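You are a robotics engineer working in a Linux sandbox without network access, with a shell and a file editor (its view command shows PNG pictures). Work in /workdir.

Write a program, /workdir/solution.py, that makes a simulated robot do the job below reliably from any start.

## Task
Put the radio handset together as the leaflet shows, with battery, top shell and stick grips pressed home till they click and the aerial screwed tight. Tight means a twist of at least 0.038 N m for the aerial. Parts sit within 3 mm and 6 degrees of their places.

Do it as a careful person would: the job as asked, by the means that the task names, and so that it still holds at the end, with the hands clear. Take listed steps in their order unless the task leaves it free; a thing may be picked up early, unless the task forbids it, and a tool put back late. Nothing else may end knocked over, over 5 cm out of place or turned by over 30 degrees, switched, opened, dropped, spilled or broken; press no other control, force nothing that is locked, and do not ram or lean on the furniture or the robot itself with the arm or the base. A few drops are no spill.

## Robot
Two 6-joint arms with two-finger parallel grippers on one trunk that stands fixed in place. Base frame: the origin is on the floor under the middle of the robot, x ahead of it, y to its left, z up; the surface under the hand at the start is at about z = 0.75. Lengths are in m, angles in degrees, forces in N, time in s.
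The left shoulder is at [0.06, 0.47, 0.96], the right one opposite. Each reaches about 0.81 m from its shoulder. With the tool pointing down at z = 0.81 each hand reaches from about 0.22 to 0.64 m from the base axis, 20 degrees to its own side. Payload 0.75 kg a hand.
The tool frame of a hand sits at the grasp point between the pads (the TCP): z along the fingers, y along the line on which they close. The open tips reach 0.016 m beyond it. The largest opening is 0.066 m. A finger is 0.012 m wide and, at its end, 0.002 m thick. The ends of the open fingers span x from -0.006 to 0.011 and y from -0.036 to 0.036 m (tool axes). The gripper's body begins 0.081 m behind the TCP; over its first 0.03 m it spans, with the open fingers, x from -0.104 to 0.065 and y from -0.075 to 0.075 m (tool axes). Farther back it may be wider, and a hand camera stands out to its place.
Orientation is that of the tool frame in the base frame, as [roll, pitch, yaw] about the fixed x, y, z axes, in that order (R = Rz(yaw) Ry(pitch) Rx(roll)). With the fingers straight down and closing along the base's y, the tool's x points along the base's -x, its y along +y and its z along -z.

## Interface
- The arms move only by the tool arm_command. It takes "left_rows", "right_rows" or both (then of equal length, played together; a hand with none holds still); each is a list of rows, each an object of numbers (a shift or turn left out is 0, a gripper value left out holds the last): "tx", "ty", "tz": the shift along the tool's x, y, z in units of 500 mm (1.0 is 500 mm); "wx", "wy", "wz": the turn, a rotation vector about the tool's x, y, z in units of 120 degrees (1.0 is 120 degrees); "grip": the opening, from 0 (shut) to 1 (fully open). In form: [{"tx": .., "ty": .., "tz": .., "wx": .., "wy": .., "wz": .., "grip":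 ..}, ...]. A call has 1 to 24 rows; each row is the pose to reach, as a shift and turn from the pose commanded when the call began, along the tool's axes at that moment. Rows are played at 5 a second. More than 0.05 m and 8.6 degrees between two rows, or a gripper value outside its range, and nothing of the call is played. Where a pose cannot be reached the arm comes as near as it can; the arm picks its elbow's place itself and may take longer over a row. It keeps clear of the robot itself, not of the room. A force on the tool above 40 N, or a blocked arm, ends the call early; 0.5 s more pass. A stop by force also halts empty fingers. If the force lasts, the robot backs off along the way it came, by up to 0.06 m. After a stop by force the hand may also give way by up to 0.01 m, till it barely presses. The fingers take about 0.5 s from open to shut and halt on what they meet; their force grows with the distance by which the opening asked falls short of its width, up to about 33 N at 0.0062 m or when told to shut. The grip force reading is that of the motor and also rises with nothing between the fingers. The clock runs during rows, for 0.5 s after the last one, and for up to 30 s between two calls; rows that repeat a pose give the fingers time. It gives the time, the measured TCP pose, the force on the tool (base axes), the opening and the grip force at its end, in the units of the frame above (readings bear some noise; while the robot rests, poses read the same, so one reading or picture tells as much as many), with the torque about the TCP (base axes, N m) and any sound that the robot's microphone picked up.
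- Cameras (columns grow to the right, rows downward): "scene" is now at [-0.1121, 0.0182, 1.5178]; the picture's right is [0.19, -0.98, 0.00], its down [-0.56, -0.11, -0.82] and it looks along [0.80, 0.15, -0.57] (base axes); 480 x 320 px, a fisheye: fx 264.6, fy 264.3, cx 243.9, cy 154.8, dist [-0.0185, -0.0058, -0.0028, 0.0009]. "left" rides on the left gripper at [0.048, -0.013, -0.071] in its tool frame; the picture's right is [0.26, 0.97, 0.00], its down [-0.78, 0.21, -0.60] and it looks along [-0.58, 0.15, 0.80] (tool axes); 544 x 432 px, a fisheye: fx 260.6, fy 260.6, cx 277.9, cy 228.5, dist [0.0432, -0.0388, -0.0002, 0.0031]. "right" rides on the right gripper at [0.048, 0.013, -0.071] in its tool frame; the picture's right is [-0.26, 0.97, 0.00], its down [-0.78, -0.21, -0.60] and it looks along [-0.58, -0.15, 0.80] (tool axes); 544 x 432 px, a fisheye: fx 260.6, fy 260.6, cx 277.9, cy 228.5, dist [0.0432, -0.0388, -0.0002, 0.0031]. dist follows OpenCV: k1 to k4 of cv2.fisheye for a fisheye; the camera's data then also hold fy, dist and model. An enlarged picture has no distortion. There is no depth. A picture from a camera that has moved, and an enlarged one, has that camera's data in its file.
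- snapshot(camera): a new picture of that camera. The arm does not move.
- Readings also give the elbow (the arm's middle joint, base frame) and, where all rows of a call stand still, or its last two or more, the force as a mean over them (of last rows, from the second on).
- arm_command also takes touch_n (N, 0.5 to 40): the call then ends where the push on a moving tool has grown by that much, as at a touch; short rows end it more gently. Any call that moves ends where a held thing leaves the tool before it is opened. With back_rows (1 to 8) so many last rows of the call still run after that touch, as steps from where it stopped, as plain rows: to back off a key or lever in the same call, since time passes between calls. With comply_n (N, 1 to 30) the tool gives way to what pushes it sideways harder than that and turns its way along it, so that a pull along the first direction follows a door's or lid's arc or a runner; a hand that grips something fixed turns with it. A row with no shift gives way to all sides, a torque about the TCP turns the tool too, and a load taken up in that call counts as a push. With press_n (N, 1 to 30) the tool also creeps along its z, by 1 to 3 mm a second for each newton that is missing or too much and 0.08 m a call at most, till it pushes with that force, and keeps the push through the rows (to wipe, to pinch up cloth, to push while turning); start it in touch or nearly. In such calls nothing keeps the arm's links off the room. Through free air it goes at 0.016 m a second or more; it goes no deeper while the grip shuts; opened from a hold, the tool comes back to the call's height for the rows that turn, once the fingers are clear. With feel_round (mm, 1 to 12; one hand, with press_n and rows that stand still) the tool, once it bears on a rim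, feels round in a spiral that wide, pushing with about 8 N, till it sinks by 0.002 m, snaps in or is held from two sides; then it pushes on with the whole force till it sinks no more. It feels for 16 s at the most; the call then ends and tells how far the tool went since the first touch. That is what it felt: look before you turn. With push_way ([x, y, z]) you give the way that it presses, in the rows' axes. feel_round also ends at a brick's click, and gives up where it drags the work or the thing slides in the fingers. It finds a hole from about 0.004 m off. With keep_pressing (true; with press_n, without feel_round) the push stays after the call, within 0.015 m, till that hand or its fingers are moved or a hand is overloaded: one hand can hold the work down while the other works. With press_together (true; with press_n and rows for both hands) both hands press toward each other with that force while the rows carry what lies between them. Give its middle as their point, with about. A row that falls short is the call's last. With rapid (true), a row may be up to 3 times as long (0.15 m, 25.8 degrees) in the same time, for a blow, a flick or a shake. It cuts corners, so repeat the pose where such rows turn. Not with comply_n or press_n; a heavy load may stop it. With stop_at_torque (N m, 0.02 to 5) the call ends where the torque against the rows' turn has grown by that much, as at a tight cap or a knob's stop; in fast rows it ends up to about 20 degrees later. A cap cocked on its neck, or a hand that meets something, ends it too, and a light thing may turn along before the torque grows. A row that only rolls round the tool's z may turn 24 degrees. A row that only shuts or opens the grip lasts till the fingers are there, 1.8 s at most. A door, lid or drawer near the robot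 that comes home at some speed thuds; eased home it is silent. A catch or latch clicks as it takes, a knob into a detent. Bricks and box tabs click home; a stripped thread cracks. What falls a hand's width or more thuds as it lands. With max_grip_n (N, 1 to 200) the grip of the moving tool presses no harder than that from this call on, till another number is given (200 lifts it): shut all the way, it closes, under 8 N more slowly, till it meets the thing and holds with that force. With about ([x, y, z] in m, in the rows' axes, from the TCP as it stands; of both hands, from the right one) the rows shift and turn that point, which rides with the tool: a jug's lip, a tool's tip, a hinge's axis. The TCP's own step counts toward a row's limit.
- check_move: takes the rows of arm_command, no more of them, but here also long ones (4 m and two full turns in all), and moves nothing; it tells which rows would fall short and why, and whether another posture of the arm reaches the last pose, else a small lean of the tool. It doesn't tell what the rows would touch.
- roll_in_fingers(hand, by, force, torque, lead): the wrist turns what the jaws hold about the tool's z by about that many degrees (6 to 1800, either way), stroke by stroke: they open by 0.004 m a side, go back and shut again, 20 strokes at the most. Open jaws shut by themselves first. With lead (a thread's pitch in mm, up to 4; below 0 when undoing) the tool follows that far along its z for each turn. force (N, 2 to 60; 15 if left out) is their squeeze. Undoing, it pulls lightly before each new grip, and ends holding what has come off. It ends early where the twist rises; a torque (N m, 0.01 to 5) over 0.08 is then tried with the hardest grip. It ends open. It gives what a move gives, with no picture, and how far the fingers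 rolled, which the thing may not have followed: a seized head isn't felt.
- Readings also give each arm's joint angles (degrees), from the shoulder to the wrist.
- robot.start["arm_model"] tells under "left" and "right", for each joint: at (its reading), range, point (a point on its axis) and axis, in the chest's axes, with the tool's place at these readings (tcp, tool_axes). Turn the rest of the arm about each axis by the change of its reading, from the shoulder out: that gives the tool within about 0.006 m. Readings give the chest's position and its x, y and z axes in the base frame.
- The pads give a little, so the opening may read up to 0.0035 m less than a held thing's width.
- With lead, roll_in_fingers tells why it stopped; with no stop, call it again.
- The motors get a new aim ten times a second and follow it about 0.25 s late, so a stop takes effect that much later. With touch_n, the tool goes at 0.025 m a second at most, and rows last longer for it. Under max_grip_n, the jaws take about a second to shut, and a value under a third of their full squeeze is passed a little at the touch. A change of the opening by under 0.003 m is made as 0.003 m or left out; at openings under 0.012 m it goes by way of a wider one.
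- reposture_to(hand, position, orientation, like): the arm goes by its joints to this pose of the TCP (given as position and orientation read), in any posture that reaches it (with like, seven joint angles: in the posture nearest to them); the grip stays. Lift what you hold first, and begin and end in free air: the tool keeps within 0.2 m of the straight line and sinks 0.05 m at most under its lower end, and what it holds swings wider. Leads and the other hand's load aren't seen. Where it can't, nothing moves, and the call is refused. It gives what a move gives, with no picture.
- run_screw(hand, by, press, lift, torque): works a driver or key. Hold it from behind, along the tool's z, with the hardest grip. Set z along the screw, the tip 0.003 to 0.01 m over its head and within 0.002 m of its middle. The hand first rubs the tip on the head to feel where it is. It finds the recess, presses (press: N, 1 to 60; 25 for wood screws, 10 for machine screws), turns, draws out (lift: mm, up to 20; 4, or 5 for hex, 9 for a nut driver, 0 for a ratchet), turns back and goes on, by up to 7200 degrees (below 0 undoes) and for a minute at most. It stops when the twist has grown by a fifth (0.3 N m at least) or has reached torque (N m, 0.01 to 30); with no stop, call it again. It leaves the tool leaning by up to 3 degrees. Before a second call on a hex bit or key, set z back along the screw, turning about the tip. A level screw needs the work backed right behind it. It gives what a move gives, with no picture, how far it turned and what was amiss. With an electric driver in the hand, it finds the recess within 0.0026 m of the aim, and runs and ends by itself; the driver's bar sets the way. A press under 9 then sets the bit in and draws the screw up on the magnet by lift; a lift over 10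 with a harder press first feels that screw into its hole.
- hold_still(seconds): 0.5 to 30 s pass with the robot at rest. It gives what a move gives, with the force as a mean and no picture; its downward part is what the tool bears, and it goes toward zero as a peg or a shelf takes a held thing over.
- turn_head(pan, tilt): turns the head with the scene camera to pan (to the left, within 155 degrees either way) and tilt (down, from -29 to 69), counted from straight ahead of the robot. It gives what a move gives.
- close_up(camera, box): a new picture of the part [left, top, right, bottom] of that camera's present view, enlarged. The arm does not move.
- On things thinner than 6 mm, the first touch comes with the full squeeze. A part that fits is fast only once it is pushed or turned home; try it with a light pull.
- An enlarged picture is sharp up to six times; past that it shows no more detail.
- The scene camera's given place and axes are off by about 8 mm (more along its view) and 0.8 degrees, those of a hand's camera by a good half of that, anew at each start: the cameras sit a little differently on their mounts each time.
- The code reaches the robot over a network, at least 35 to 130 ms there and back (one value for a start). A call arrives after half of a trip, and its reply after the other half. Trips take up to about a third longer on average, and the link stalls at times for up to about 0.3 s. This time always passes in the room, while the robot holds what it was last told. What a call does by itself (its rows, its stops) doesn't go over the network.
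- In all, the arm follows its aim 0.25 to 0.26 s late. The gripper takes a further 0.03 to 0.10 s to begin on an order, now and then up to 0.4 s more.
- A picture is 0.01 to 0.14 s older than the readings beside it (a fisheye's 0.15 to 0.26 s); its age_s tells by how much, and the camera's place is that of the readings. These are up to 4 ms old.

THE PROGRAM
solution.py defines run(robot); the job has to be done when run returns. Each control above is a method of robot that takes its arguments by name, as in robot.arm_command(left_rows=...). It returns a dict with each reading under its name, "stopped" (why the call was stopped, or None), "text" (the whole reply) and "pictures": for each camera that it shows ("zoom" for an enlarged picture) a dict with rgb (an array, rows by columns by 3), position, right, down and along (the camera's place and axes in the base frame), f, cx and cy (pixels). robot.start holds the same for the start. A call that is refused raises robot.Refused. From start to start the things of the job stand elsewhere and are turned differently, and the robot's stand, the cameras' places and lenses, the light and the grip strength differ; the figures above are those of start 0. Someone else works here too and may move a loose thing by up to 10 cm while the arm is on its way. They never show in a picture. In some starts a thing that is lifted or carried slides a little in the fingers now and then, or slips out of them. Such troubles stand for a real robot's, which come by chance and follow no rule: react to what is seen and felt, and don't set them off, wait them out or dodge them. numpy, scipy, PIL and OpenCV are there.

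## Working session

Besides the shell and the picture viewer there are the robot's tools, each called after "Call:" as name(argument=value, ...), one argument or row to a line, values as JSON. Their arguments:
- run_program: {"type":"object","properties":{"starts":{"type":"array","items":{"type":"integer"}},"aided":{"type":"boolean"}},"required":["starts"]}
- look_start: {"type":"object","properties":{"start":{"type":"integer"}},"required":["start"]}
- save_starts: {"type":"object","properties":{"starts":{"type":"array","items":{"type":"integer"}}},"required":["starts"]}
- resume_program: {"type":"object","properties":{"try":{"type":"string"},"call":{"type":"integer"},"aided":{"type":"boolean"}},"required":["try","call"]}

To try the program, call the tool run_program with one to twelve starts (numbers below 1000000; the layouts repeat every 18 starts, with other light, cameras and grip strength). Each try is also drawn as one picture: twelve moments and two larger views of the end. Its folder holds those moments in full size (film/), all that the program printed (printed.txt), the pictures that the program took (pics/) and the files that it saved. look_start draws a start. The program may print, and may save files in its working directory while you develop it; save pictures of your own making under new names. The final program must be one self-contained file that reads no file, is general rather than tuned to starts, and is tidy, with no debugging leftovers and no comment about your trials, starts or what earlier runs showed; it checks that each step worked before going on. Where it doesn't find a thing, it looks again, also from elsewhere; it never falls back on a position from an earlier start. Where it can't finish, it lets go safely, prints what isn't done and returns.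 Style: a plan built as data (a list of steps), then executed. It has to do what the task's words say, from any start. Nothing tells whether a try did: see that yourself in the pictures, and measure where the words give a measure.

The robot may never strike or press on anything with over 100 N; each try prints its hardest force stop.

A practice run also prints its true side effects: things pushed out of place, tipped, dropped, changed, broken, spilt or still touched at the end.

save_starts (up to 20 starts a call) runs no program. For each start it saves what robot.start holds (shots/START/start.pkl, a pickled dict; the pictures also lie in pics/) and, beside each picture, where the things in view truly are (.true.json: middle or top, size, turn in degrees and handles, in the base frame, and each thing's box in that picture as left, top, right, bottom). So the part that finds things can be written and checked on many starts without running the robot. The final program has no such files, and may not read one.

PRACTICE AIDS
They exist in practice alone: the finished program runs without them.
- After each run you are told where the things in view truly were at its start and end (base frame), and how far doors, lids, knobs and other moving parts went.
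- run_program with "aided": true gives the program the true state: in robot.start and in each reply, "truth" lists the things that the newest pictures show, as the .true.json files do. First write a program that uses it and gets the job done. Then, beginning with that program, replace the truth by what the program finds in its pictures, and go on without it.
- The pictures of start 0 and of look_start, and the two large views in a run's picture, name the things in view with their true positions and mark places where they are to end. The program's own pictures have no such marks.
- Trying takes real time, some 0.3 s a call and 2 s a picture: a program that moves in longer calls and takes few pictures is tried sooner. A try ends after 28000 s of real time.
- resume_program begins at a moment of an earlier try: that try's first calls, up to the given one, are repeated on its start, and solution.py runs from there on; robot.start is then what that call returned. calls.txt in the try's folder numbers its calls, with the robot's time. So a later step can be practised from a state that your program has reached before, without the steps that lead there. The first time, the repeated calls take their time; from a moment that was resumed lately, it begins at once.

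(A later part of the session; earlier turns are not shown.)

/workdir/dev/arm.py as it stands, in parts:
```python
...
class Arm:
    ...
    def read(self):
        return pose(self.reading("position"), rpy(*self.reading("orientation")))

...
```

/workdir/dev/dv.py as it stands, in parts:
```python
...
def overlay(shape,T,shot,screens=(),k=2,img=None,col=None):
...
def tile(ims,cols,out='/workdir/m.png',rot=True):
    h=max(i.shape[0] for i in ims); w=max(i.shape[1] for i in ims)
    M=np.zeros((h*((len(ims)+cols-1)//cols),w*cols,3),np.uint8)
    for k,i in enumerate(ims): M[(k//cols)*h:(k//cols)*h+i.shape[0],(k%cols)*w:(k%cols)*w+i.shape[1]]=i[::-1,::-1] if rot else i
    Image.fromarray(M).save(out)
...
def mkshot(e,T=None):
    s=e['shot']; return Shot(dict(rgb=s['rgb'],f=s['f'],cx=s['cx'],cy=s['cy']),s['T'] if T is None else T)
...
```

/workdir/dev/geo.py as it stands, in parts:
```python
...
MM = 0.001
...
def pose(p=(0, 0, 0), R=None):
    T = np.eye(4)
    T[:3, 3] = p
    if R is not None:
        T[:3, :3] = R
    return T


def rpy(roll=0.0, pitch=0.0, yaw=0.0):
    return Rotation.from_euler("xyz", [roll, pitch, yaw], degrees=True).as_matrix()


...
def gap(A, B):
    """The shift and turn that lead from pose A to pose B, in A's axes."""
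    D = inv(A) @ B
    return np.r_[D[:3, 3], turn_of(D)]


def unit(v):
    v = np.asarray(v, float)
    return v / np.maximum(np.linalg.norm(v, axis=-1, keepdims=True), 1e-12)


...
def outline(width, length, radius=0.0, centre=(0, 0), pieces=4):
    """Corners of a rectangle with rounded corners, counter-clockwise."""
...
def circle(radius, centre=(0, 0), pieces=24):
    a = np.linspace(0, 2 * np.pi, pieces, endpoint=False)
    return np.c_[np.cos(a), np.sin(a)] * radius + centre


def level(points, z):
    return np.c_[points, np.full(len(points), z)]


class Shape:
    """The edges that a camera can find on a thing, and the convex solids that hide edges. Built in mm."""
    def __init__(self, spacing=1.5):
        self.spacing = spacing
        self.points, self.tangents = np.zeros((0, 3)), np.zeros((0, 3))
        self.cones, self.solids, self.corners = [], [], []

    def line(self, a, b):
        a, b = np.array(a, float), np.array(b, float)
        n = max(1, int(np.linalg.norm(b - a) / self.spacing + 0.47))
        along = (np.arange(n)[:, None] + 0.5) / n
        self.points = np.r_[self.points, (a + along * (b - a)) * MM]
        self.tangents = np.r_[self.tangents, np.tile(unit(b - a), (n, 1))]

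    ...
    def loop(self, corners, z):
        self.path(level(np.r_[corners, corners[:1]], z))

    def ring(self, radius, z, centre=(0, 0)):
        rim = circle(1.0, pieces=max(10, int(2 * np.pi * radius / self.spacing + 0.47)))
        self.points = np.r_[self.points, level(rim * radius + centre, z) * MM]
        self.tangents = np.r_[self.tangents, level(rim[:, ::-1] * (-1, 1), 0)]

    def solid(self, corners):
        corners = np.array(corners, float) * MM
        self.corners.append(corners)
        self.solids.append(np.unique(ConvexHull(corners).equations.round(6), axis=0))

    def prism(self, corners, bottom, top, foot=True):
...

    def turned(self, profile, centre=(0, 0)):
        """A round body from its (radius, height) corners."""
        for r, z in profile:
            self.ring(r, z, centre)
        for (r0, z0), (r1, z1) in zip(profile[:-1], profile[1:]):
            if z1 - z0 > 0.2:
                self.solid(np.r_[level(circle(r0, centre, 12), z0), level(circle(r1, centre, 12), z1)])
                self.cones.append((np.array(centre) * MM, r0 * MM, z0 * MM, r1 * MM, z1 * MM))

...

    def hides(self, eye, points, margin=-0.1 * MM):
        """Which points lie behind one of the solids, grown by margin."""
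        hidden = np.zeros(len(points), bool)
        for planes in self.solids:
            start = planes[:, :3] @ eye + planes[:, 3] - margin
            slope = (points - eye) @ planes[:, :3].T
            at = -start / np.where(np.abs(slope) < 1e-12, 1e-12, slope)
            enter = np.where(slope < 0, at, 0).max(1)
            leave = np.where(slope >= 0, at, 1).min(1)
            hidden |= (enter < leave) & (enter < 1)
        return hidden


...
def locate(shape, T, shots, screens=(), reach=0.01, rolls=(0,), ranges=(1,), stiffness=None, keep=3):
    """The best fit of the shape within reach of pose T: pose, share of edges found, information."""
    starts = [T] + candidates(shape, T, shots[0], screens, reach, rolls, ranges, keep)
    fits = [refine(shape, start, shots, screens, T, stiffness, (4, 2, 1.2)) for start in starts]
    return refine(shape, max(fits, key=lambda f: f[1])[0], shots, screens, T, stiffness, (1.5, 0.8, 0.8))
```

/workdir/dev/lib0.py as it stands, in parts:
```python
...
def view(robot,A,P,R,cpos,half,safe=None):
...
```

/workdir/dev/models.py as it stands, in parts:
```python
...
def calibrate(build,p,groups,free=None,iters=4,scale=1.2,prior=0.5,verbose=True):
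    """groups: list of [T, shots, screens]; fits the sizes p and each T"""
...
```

View /workdir/m.png

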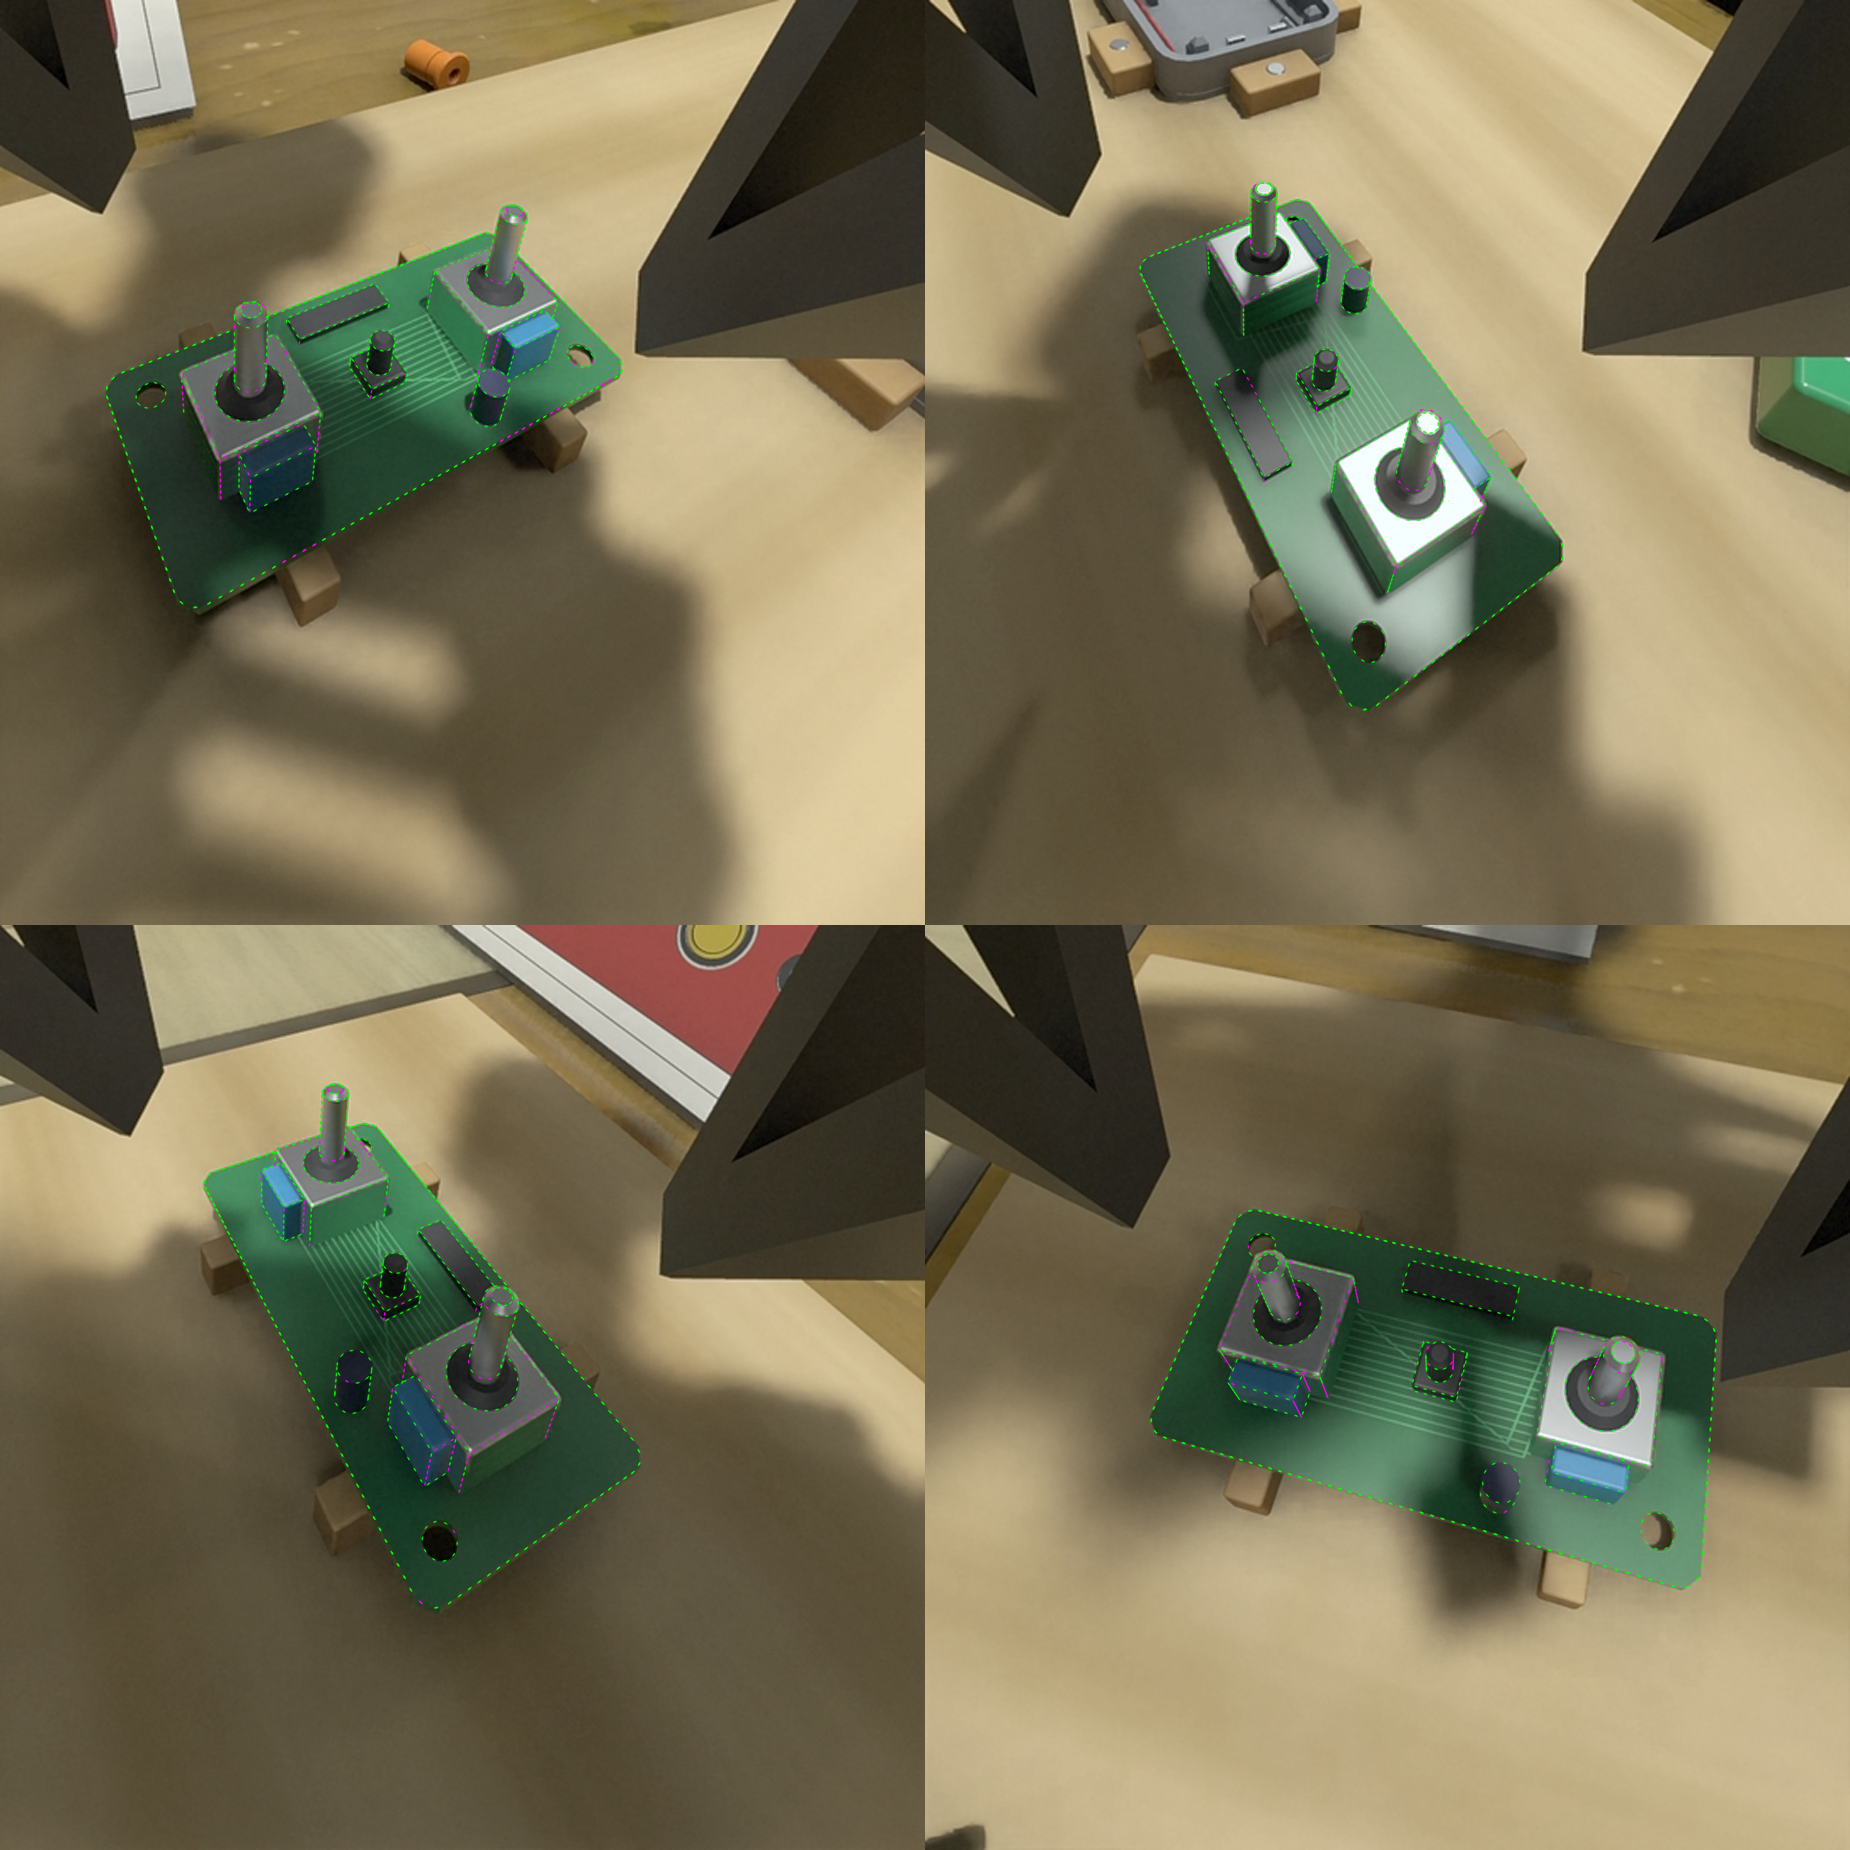

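View /workdir/m2.png

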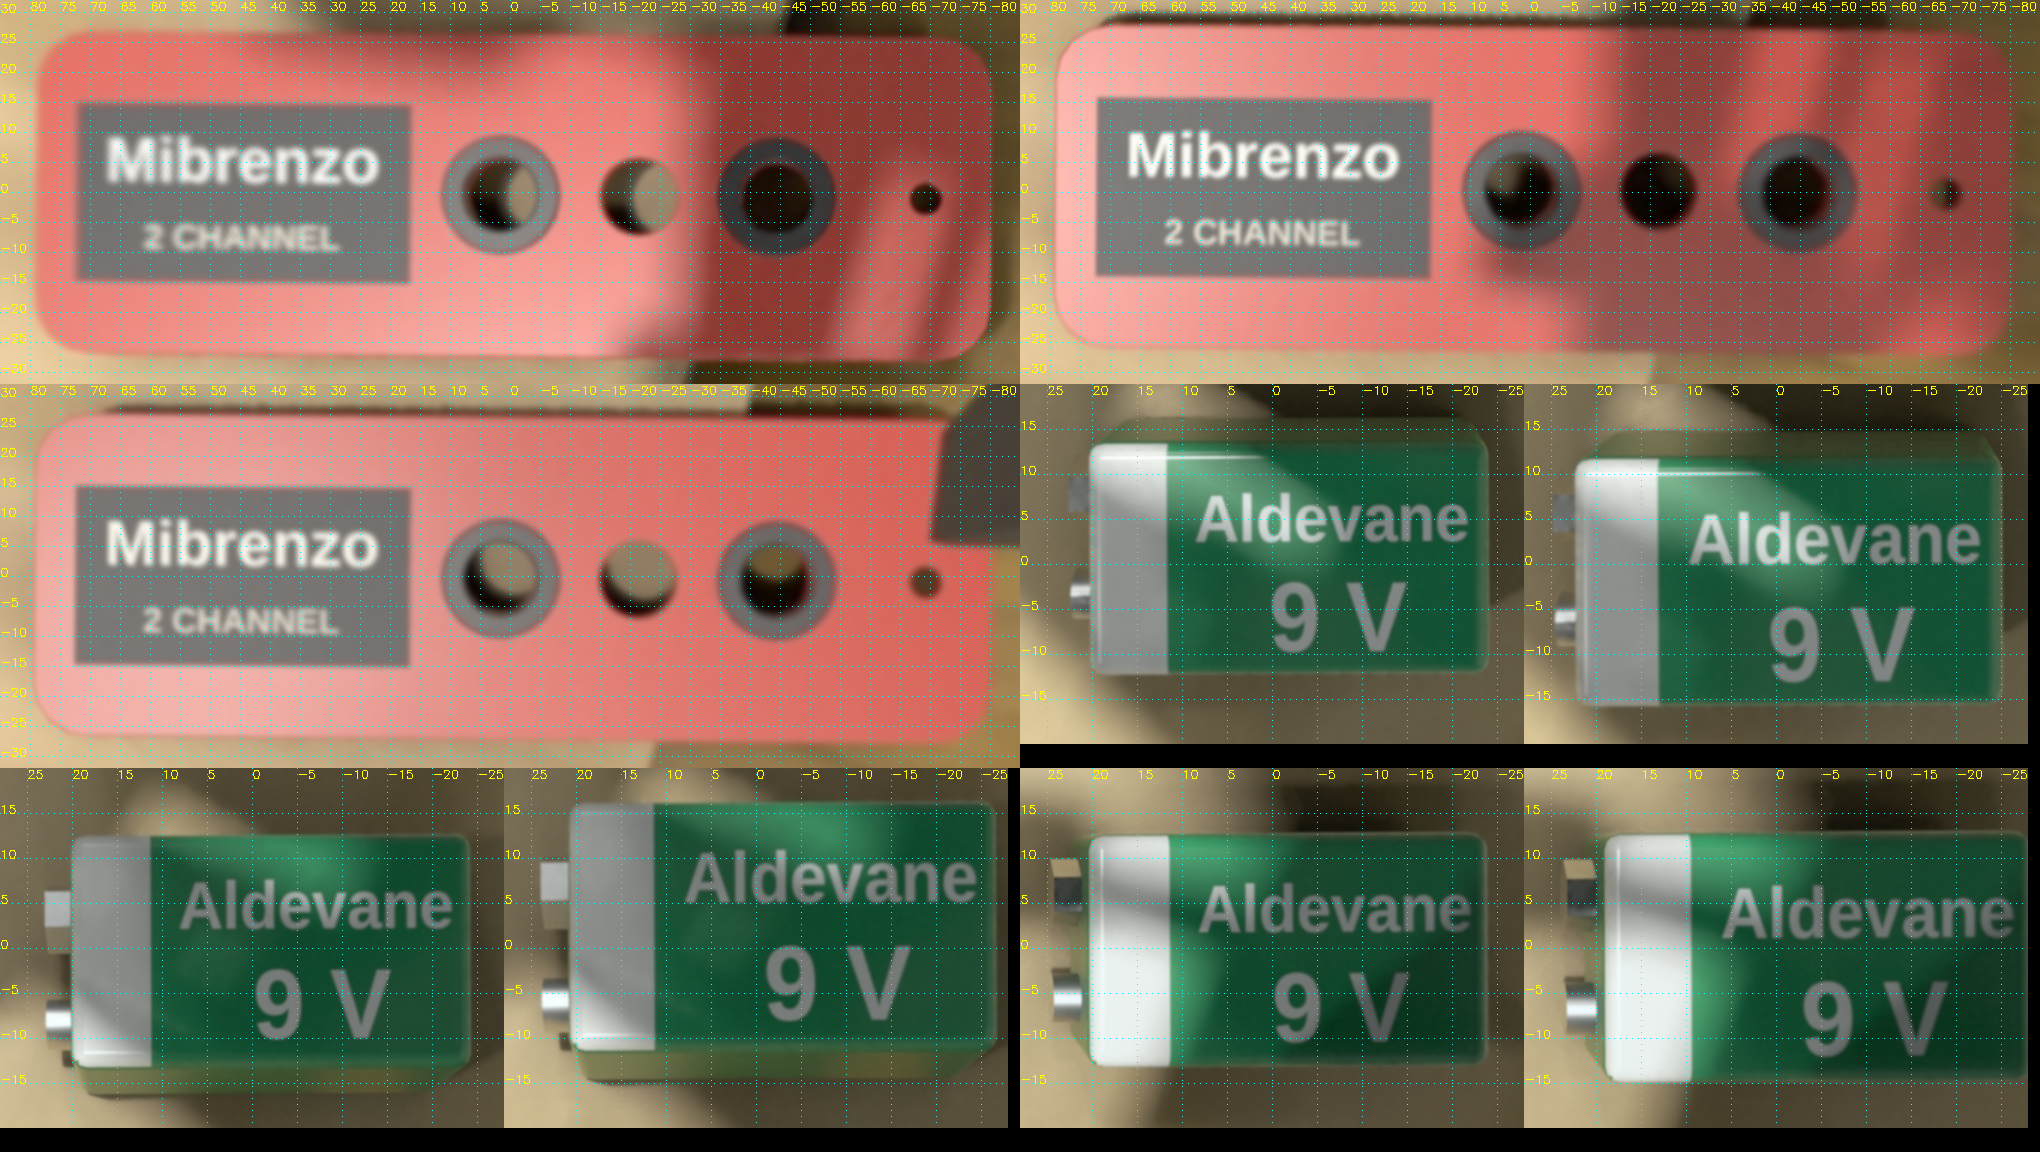

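```bash
cd /workdir/dev; python3 - <<'E'
s=open('geo.py').read()
old=s[s.index("    def turned(self"):s.index("    def hides(self")]
new='''    def cone(self, a, b, first, last):
        """A round surface from a to b with these radii at its ends. Its outline depends on the view."""
        a, b = np.array(a, float), np.array(b, float)
        n = int(np.linalg.norm(b - a) / self.spacing + 0.47)
        along = (np.arange(n)[:, None] + 0.5) / max(n, 1)
        taper = (last - first) / np.linalg.norm(b - a)
        self.rounds = np.r_[self.rounds, np.c_[(a + along * (b - a)) * MM, np.tile(unit(b - a), (n, 1)),
                                               (first + along * (last - first)) * MM, np.full(n, taper)]]

    def turned(self, profile, centre=(0, 0), rings=None):
        """A round body from its (radius, height) corners, of which all or those listed in rings show as edges."""
        for k, (r, z) in enumerate(profile):
            if rings is None or k in rings:
                self.ring(r, z, centre)
        for (r0, z0), (r1, z1) in zip(profile[:-1], profile[1:]):
            if z1 - z0 > 0.2:
                self.solid(np.r_[level(circle(r0, centre, 12), z0), level(circle(r1, centre, 12), z1)])
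                self.cone((*centre, z0), (*centre, z1), r0, r1)

    def edges(self, eye):
        """Edge points and tangents, with the outlines of the round surfaces as seen from eye."""
        middle, axis, radius, taper = np.split(self.rounds, [3, 6, 7], axis=1)
        height = ((eye - middle) * axis).sum(1, keepdims=True)
        out = eye - middle - height * axis
        cosine = (radius + taper * height) / np.maximum(np.linalg.norm(out, axis=1, keepdims=True), 1e-9)
        keep = np.abs(cosine[:, 0]) < 0.98
        points, tangents = [self.points], [self.tangents]
        for sign in (1, -1):
            side = cosine * unit(out) + sign * np.sqrt(np.maximum(1 - cosine ** 2, 0)) * np.cross(axis, unit(out))
            points.append((middle + radius * side)[keep])
            tangents.append(unit(axis + taper * side)[keep])
        return np.concatenate(points), np.concatenate(tangents)

'''
s=s.replace(old,new).replace("self.cones, self.solids, self.corners = [], [], []","self.rounds, self.solids, self.corners = np.zeros((0, 8)), [], []")
open('geo.py','w').write(s)
E
cat >> models.py <<'E'
TP=dict(h=13.7,rc=9,lx=15,ly0=17,ly1=73,y1=2,y2=-44,ro=10,ri=6,rz=0.6,yb=-21,rb=6.5,ya=-69,ra=2.7)
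def top(p):
    s=Shape(2.0); h=p['h']
    s.prism(outline(54,160,p['rc']),0,h)
    s.loop(outline(2*p['lx'],p['ly1']-p['ly0'],0,(0,(p['ly0']+p['ly1'])/2)),h)
    for y in (p['y1'],p['y2']): s.ring(p['ro'],h+p['rz'],(0,y)); s.ring(p['ri'],h+p['rz'],(0,y))
    s.ring(p['rb'],h,(0,p['yb'])); s.ring(p['ra'],h,(0,p['ya']))
    return s
BT=dict(h=17,w=26,y1=21,r=1.5,band=11.7,tx=6.3,tr=2.8,ty=24,tz=8.5,k=0.3)
def battery(p):
    s=Shape(1.5); r=p['r']; h=p['h']; l=p['y1']+24; c=(0,(p['y1']-24)/2)
    core=outline(p['w']-2*r,l-2*r,0,c); d=r*p['k']
    s.solid(np.concatenate([level(outline(p['w']-2*k,l-2*k,r-k if k<r else 0,c,3),z) for a in np.radians([0,30,60,89]) for k in [r-r*math.cos(a)] for z in (r-r*math.sin(a),h-r+r*math.sin(a))]))
    for k in range(4):
        for z in (r,h-r): s.cone((*core[k-1],z),(*core[k],z),r,r)
        s.cone((*core[k],r),(*core[k],h-r),r,r)
    s.line((-11.5,p['band'],h),(11.5,p['band'],h))
    for x in (1,-1): s.line((x*(p['w']/2-d),p['band'],h-d),(x*(p['w']/2-d),p['y1']-r,h-d))
    s.line((-11.5,p['y1']-d,h-d),(11.5,p['y1']-d,h-d))
    s.cone((-p['tx'],p['y1'],p['tz']),(-p['tx'],p['ty'],p['tz']),p['tr'],p['tr'])
    return s
BU=dict(fr=7.5,fz0=0.4,fz=1.9,r=5.75,gz=7,cz=16.8,tr=4.7,h=18,hr=2.7)
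def button(p):
    s=Shape(1.0); s.turned([(p['fr'],p['fz0']),(p['fr'],p['fz']),(p['r'],p['fz']+0.15),(p['r'],p['gz']),(p['r'],p['cz']),(p['tr'],p['h'])]); s.ring(p['hr'],0)
    return s
GR=dict(sr=4.5,z0=0,z1=8,r=7.5,cz=16.5,tr=6,h=18)
def grip(p):
    s=Shape(1.0); s.turned([(p['sr'],p['z0']),(p['sr'],p['z1']),(p['r'],p['z1']),(p['r'],p['cz']),(p['tr'],p['h'])])
    return s
AE=dict(r=5.8,z0=0,z1=22,r2=2.9,z2=28,rr=2.25,z3=110,br=3.5,z4=115,tr=2,h=117)
def aerial(p):
    s=Shape(1.0); s.turned([(p['r'],p['z0']),(p['r'],p['z1']),(p['r2'],p['z2']),(p['rr'],p['z2']),(p['rr'],p['z3']),(p['br'],p['z3']),(p['br'],p['z4']),(p['tr'],p['h'])],rings=(0,3,5,6))
    return s
E
python3 - <<'E'
from dv import *
from models import *
L=pickle.load(open('../runs/012_start1/log.pkl','rb'))['log']
L2=pickle.load(open('../runs/014_start1/log.pkl','rb'))['log']
ims=[]
def cal(name,build,p,T,es,show,fixed=(),reach=0.004,stiff=None):
    s=build(p); G=[]
    for e in es:
        sh=mkshot(e); P,share,_=locate(s,T,[sh],reach=reach,stiffness=stiff); G.append([P,[sh],()])
    free=[k for k in p if k not in fixed]
    p=calibrate(build,p,G,free,scale=3,iters=4,verbose=False); p=calibrate(build,p,G,free,scale=1.2,iters=3); pickle.dump(p,open(name+'.pkl','wb'))
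    for g in G: print(gap(T,g[0])*1e3)
    s=build(p); ims.extend(overlay(s,G[i][0],G[i][1][0],k=0.9) for i in show)
cal('TP',top,TP,pose([0.407,-0.226,0.764],rpy(0,0,15)),L[15:21],(0,2,3))
cal('BT',battery,BT,pose([0.305,0.21,0.764],rpy(0,0,121)),L2[0:7],(0,1,3,6),fixed=('w',))
a=rpy(0,0,0)@rpy(0,95,0)
cal('BU',button,BU,pose([0.501,0.084,0.7565],rpy(0,0,-2)@rpy(0,95,0))@pose([0,0,-0.009]),L2[7:13],(0,1,2,4),fixed=('h',))
cal('GR',grip,GR,pose([0.245,0.173,0.764]),L2[13:20],(0,1,3,6),fixed=('r','h'),stiff=np.diag([1e3]*3+[1e4]*3))
tile(ims,4)
E
```

```text
it 0 share 0.943 max step 0.471
it 1 share 0.943 max step 0.068
it 2 share 0.943 max step 0.009
h=14.30(±0.27), rc=8.98(±0.11), lx=14.94, ly0=17.31(±0.07), ly1=73.28(±0.06), y1=2.19(±0.07), y2=-44.00(±0.06), ro=9.89, ri=6.15, rz=0.49(±0.10), yb=-20.88(±0.08), rb=6.34, ya=-69.08(±0.09), ra=2.50(±0.06)
[ 0.1161 -0.9754 -1.1848 -1.3734 -0.0368 -8.2863]
[ 0.21   -0.8039 -1.3225  3.0521  6.5062 -8.2429]
[-3.2603 -1.2012 -3.3837  1.9623 99.8968 -8.7543]
[-0.501  -0.2218 -1.5586 -2.7539 -4.1734 -8.2346]
[ -0.1649  -0.3078  -1.6566  -0.0344 -14.6691  -9.2519]
[ -0.2174  -0.4893  -1.34    -1.7423 -14.8925  -8.5077]
it 0 share 0.794 max step 0.097
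it 1 share 0.798 max step 0.045
it 2 share 0.798 max step 0.041
h=17.03(±0.09), y1=20.68, r=0.94(±0.05), band=11.88, tx=6.21, tr=2.88, ty=24.00(±0.50), tz=8.84(±0.14), k=0.17
[ -0.0183  -0.4353  -0.2308   3.1823 -12.2269  11.735 ]
[ -1.2653  -0.969   -2.1173 -22.7991  25.5024  21.6428]
[ 0.3746  0.1663 -0.5587 19.7864  2.5146 -0.8953]
[ 0.1082  0.1442 -0.7824 -6.5744 -6.7547  4.0853]
[ -0.177   -0.0715  -0.4779 -14.06    11.4613   4.892 ]
[  0.1473  -0.5011  -0.3119   2.7628 -12.8853   6.1714]
[-0.5609 -0.1278 -0.5381 -4.2448 -1.3136  7.8652]
it 0 share 0.726 max step 0.062
it 1 share 0.731 max step 0.044
it 2 share 0.73 max step 0.033
fr=7.48, fz0=0.23, fz=1.67, r=5.75, gz=6.77, cz=16.83, tr=4.52, hr=2.81
[  -1.344    -1.4533    0.8438 -197.3832    8.5272  291.2438]
[  -0.5061   -0.6623   -0.118  -195.7257   -6.9651   35.006 ]
[   0.366    -0.7464    0.0515 -182.6228   28.8664    0.1008]
[  -2.2834   -1.0115    0.9681 -191.631   -29.0621 -192.1461]
[  -1.5173   -1.6632    1.3562 -179.1698  -45.6887   14.5665]
[  -0.3482   -1.4436    0.4498 -197.2648    0.0489  119.4992]
it 0 share 0.783 max step 0.037
it 1 share 0.783 max step 0.019
it 2 share 0.782 max step 0.006
sr=4.64, z0=-0.04(±0.08), z1=8.92, cz=16.45, tr=5.99
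[ 0.7485  0.1261 -0.2656 -0.3164  0.2173 -0.7178]
[  0.8322  -0.2486  -0.293   -0.5184  -1.8783 118.1131]
[-0.0007 -0.2238  0.1147 -0.5821 -3.2604  1.1245]
[  0.0222  -0.2836  -0.018   -4.0302  -2.1671 -20.6492]
[-0.3296  0.2844  0.1416 -3.6639  0.4415  0.2597]
[ 0.207   0.6084 -0.4072 -1.4201  3.1367 -1.133 ]
[ 0.21    0.2401 -0.0708 -0.5026  2.0045 -7.8058]
```

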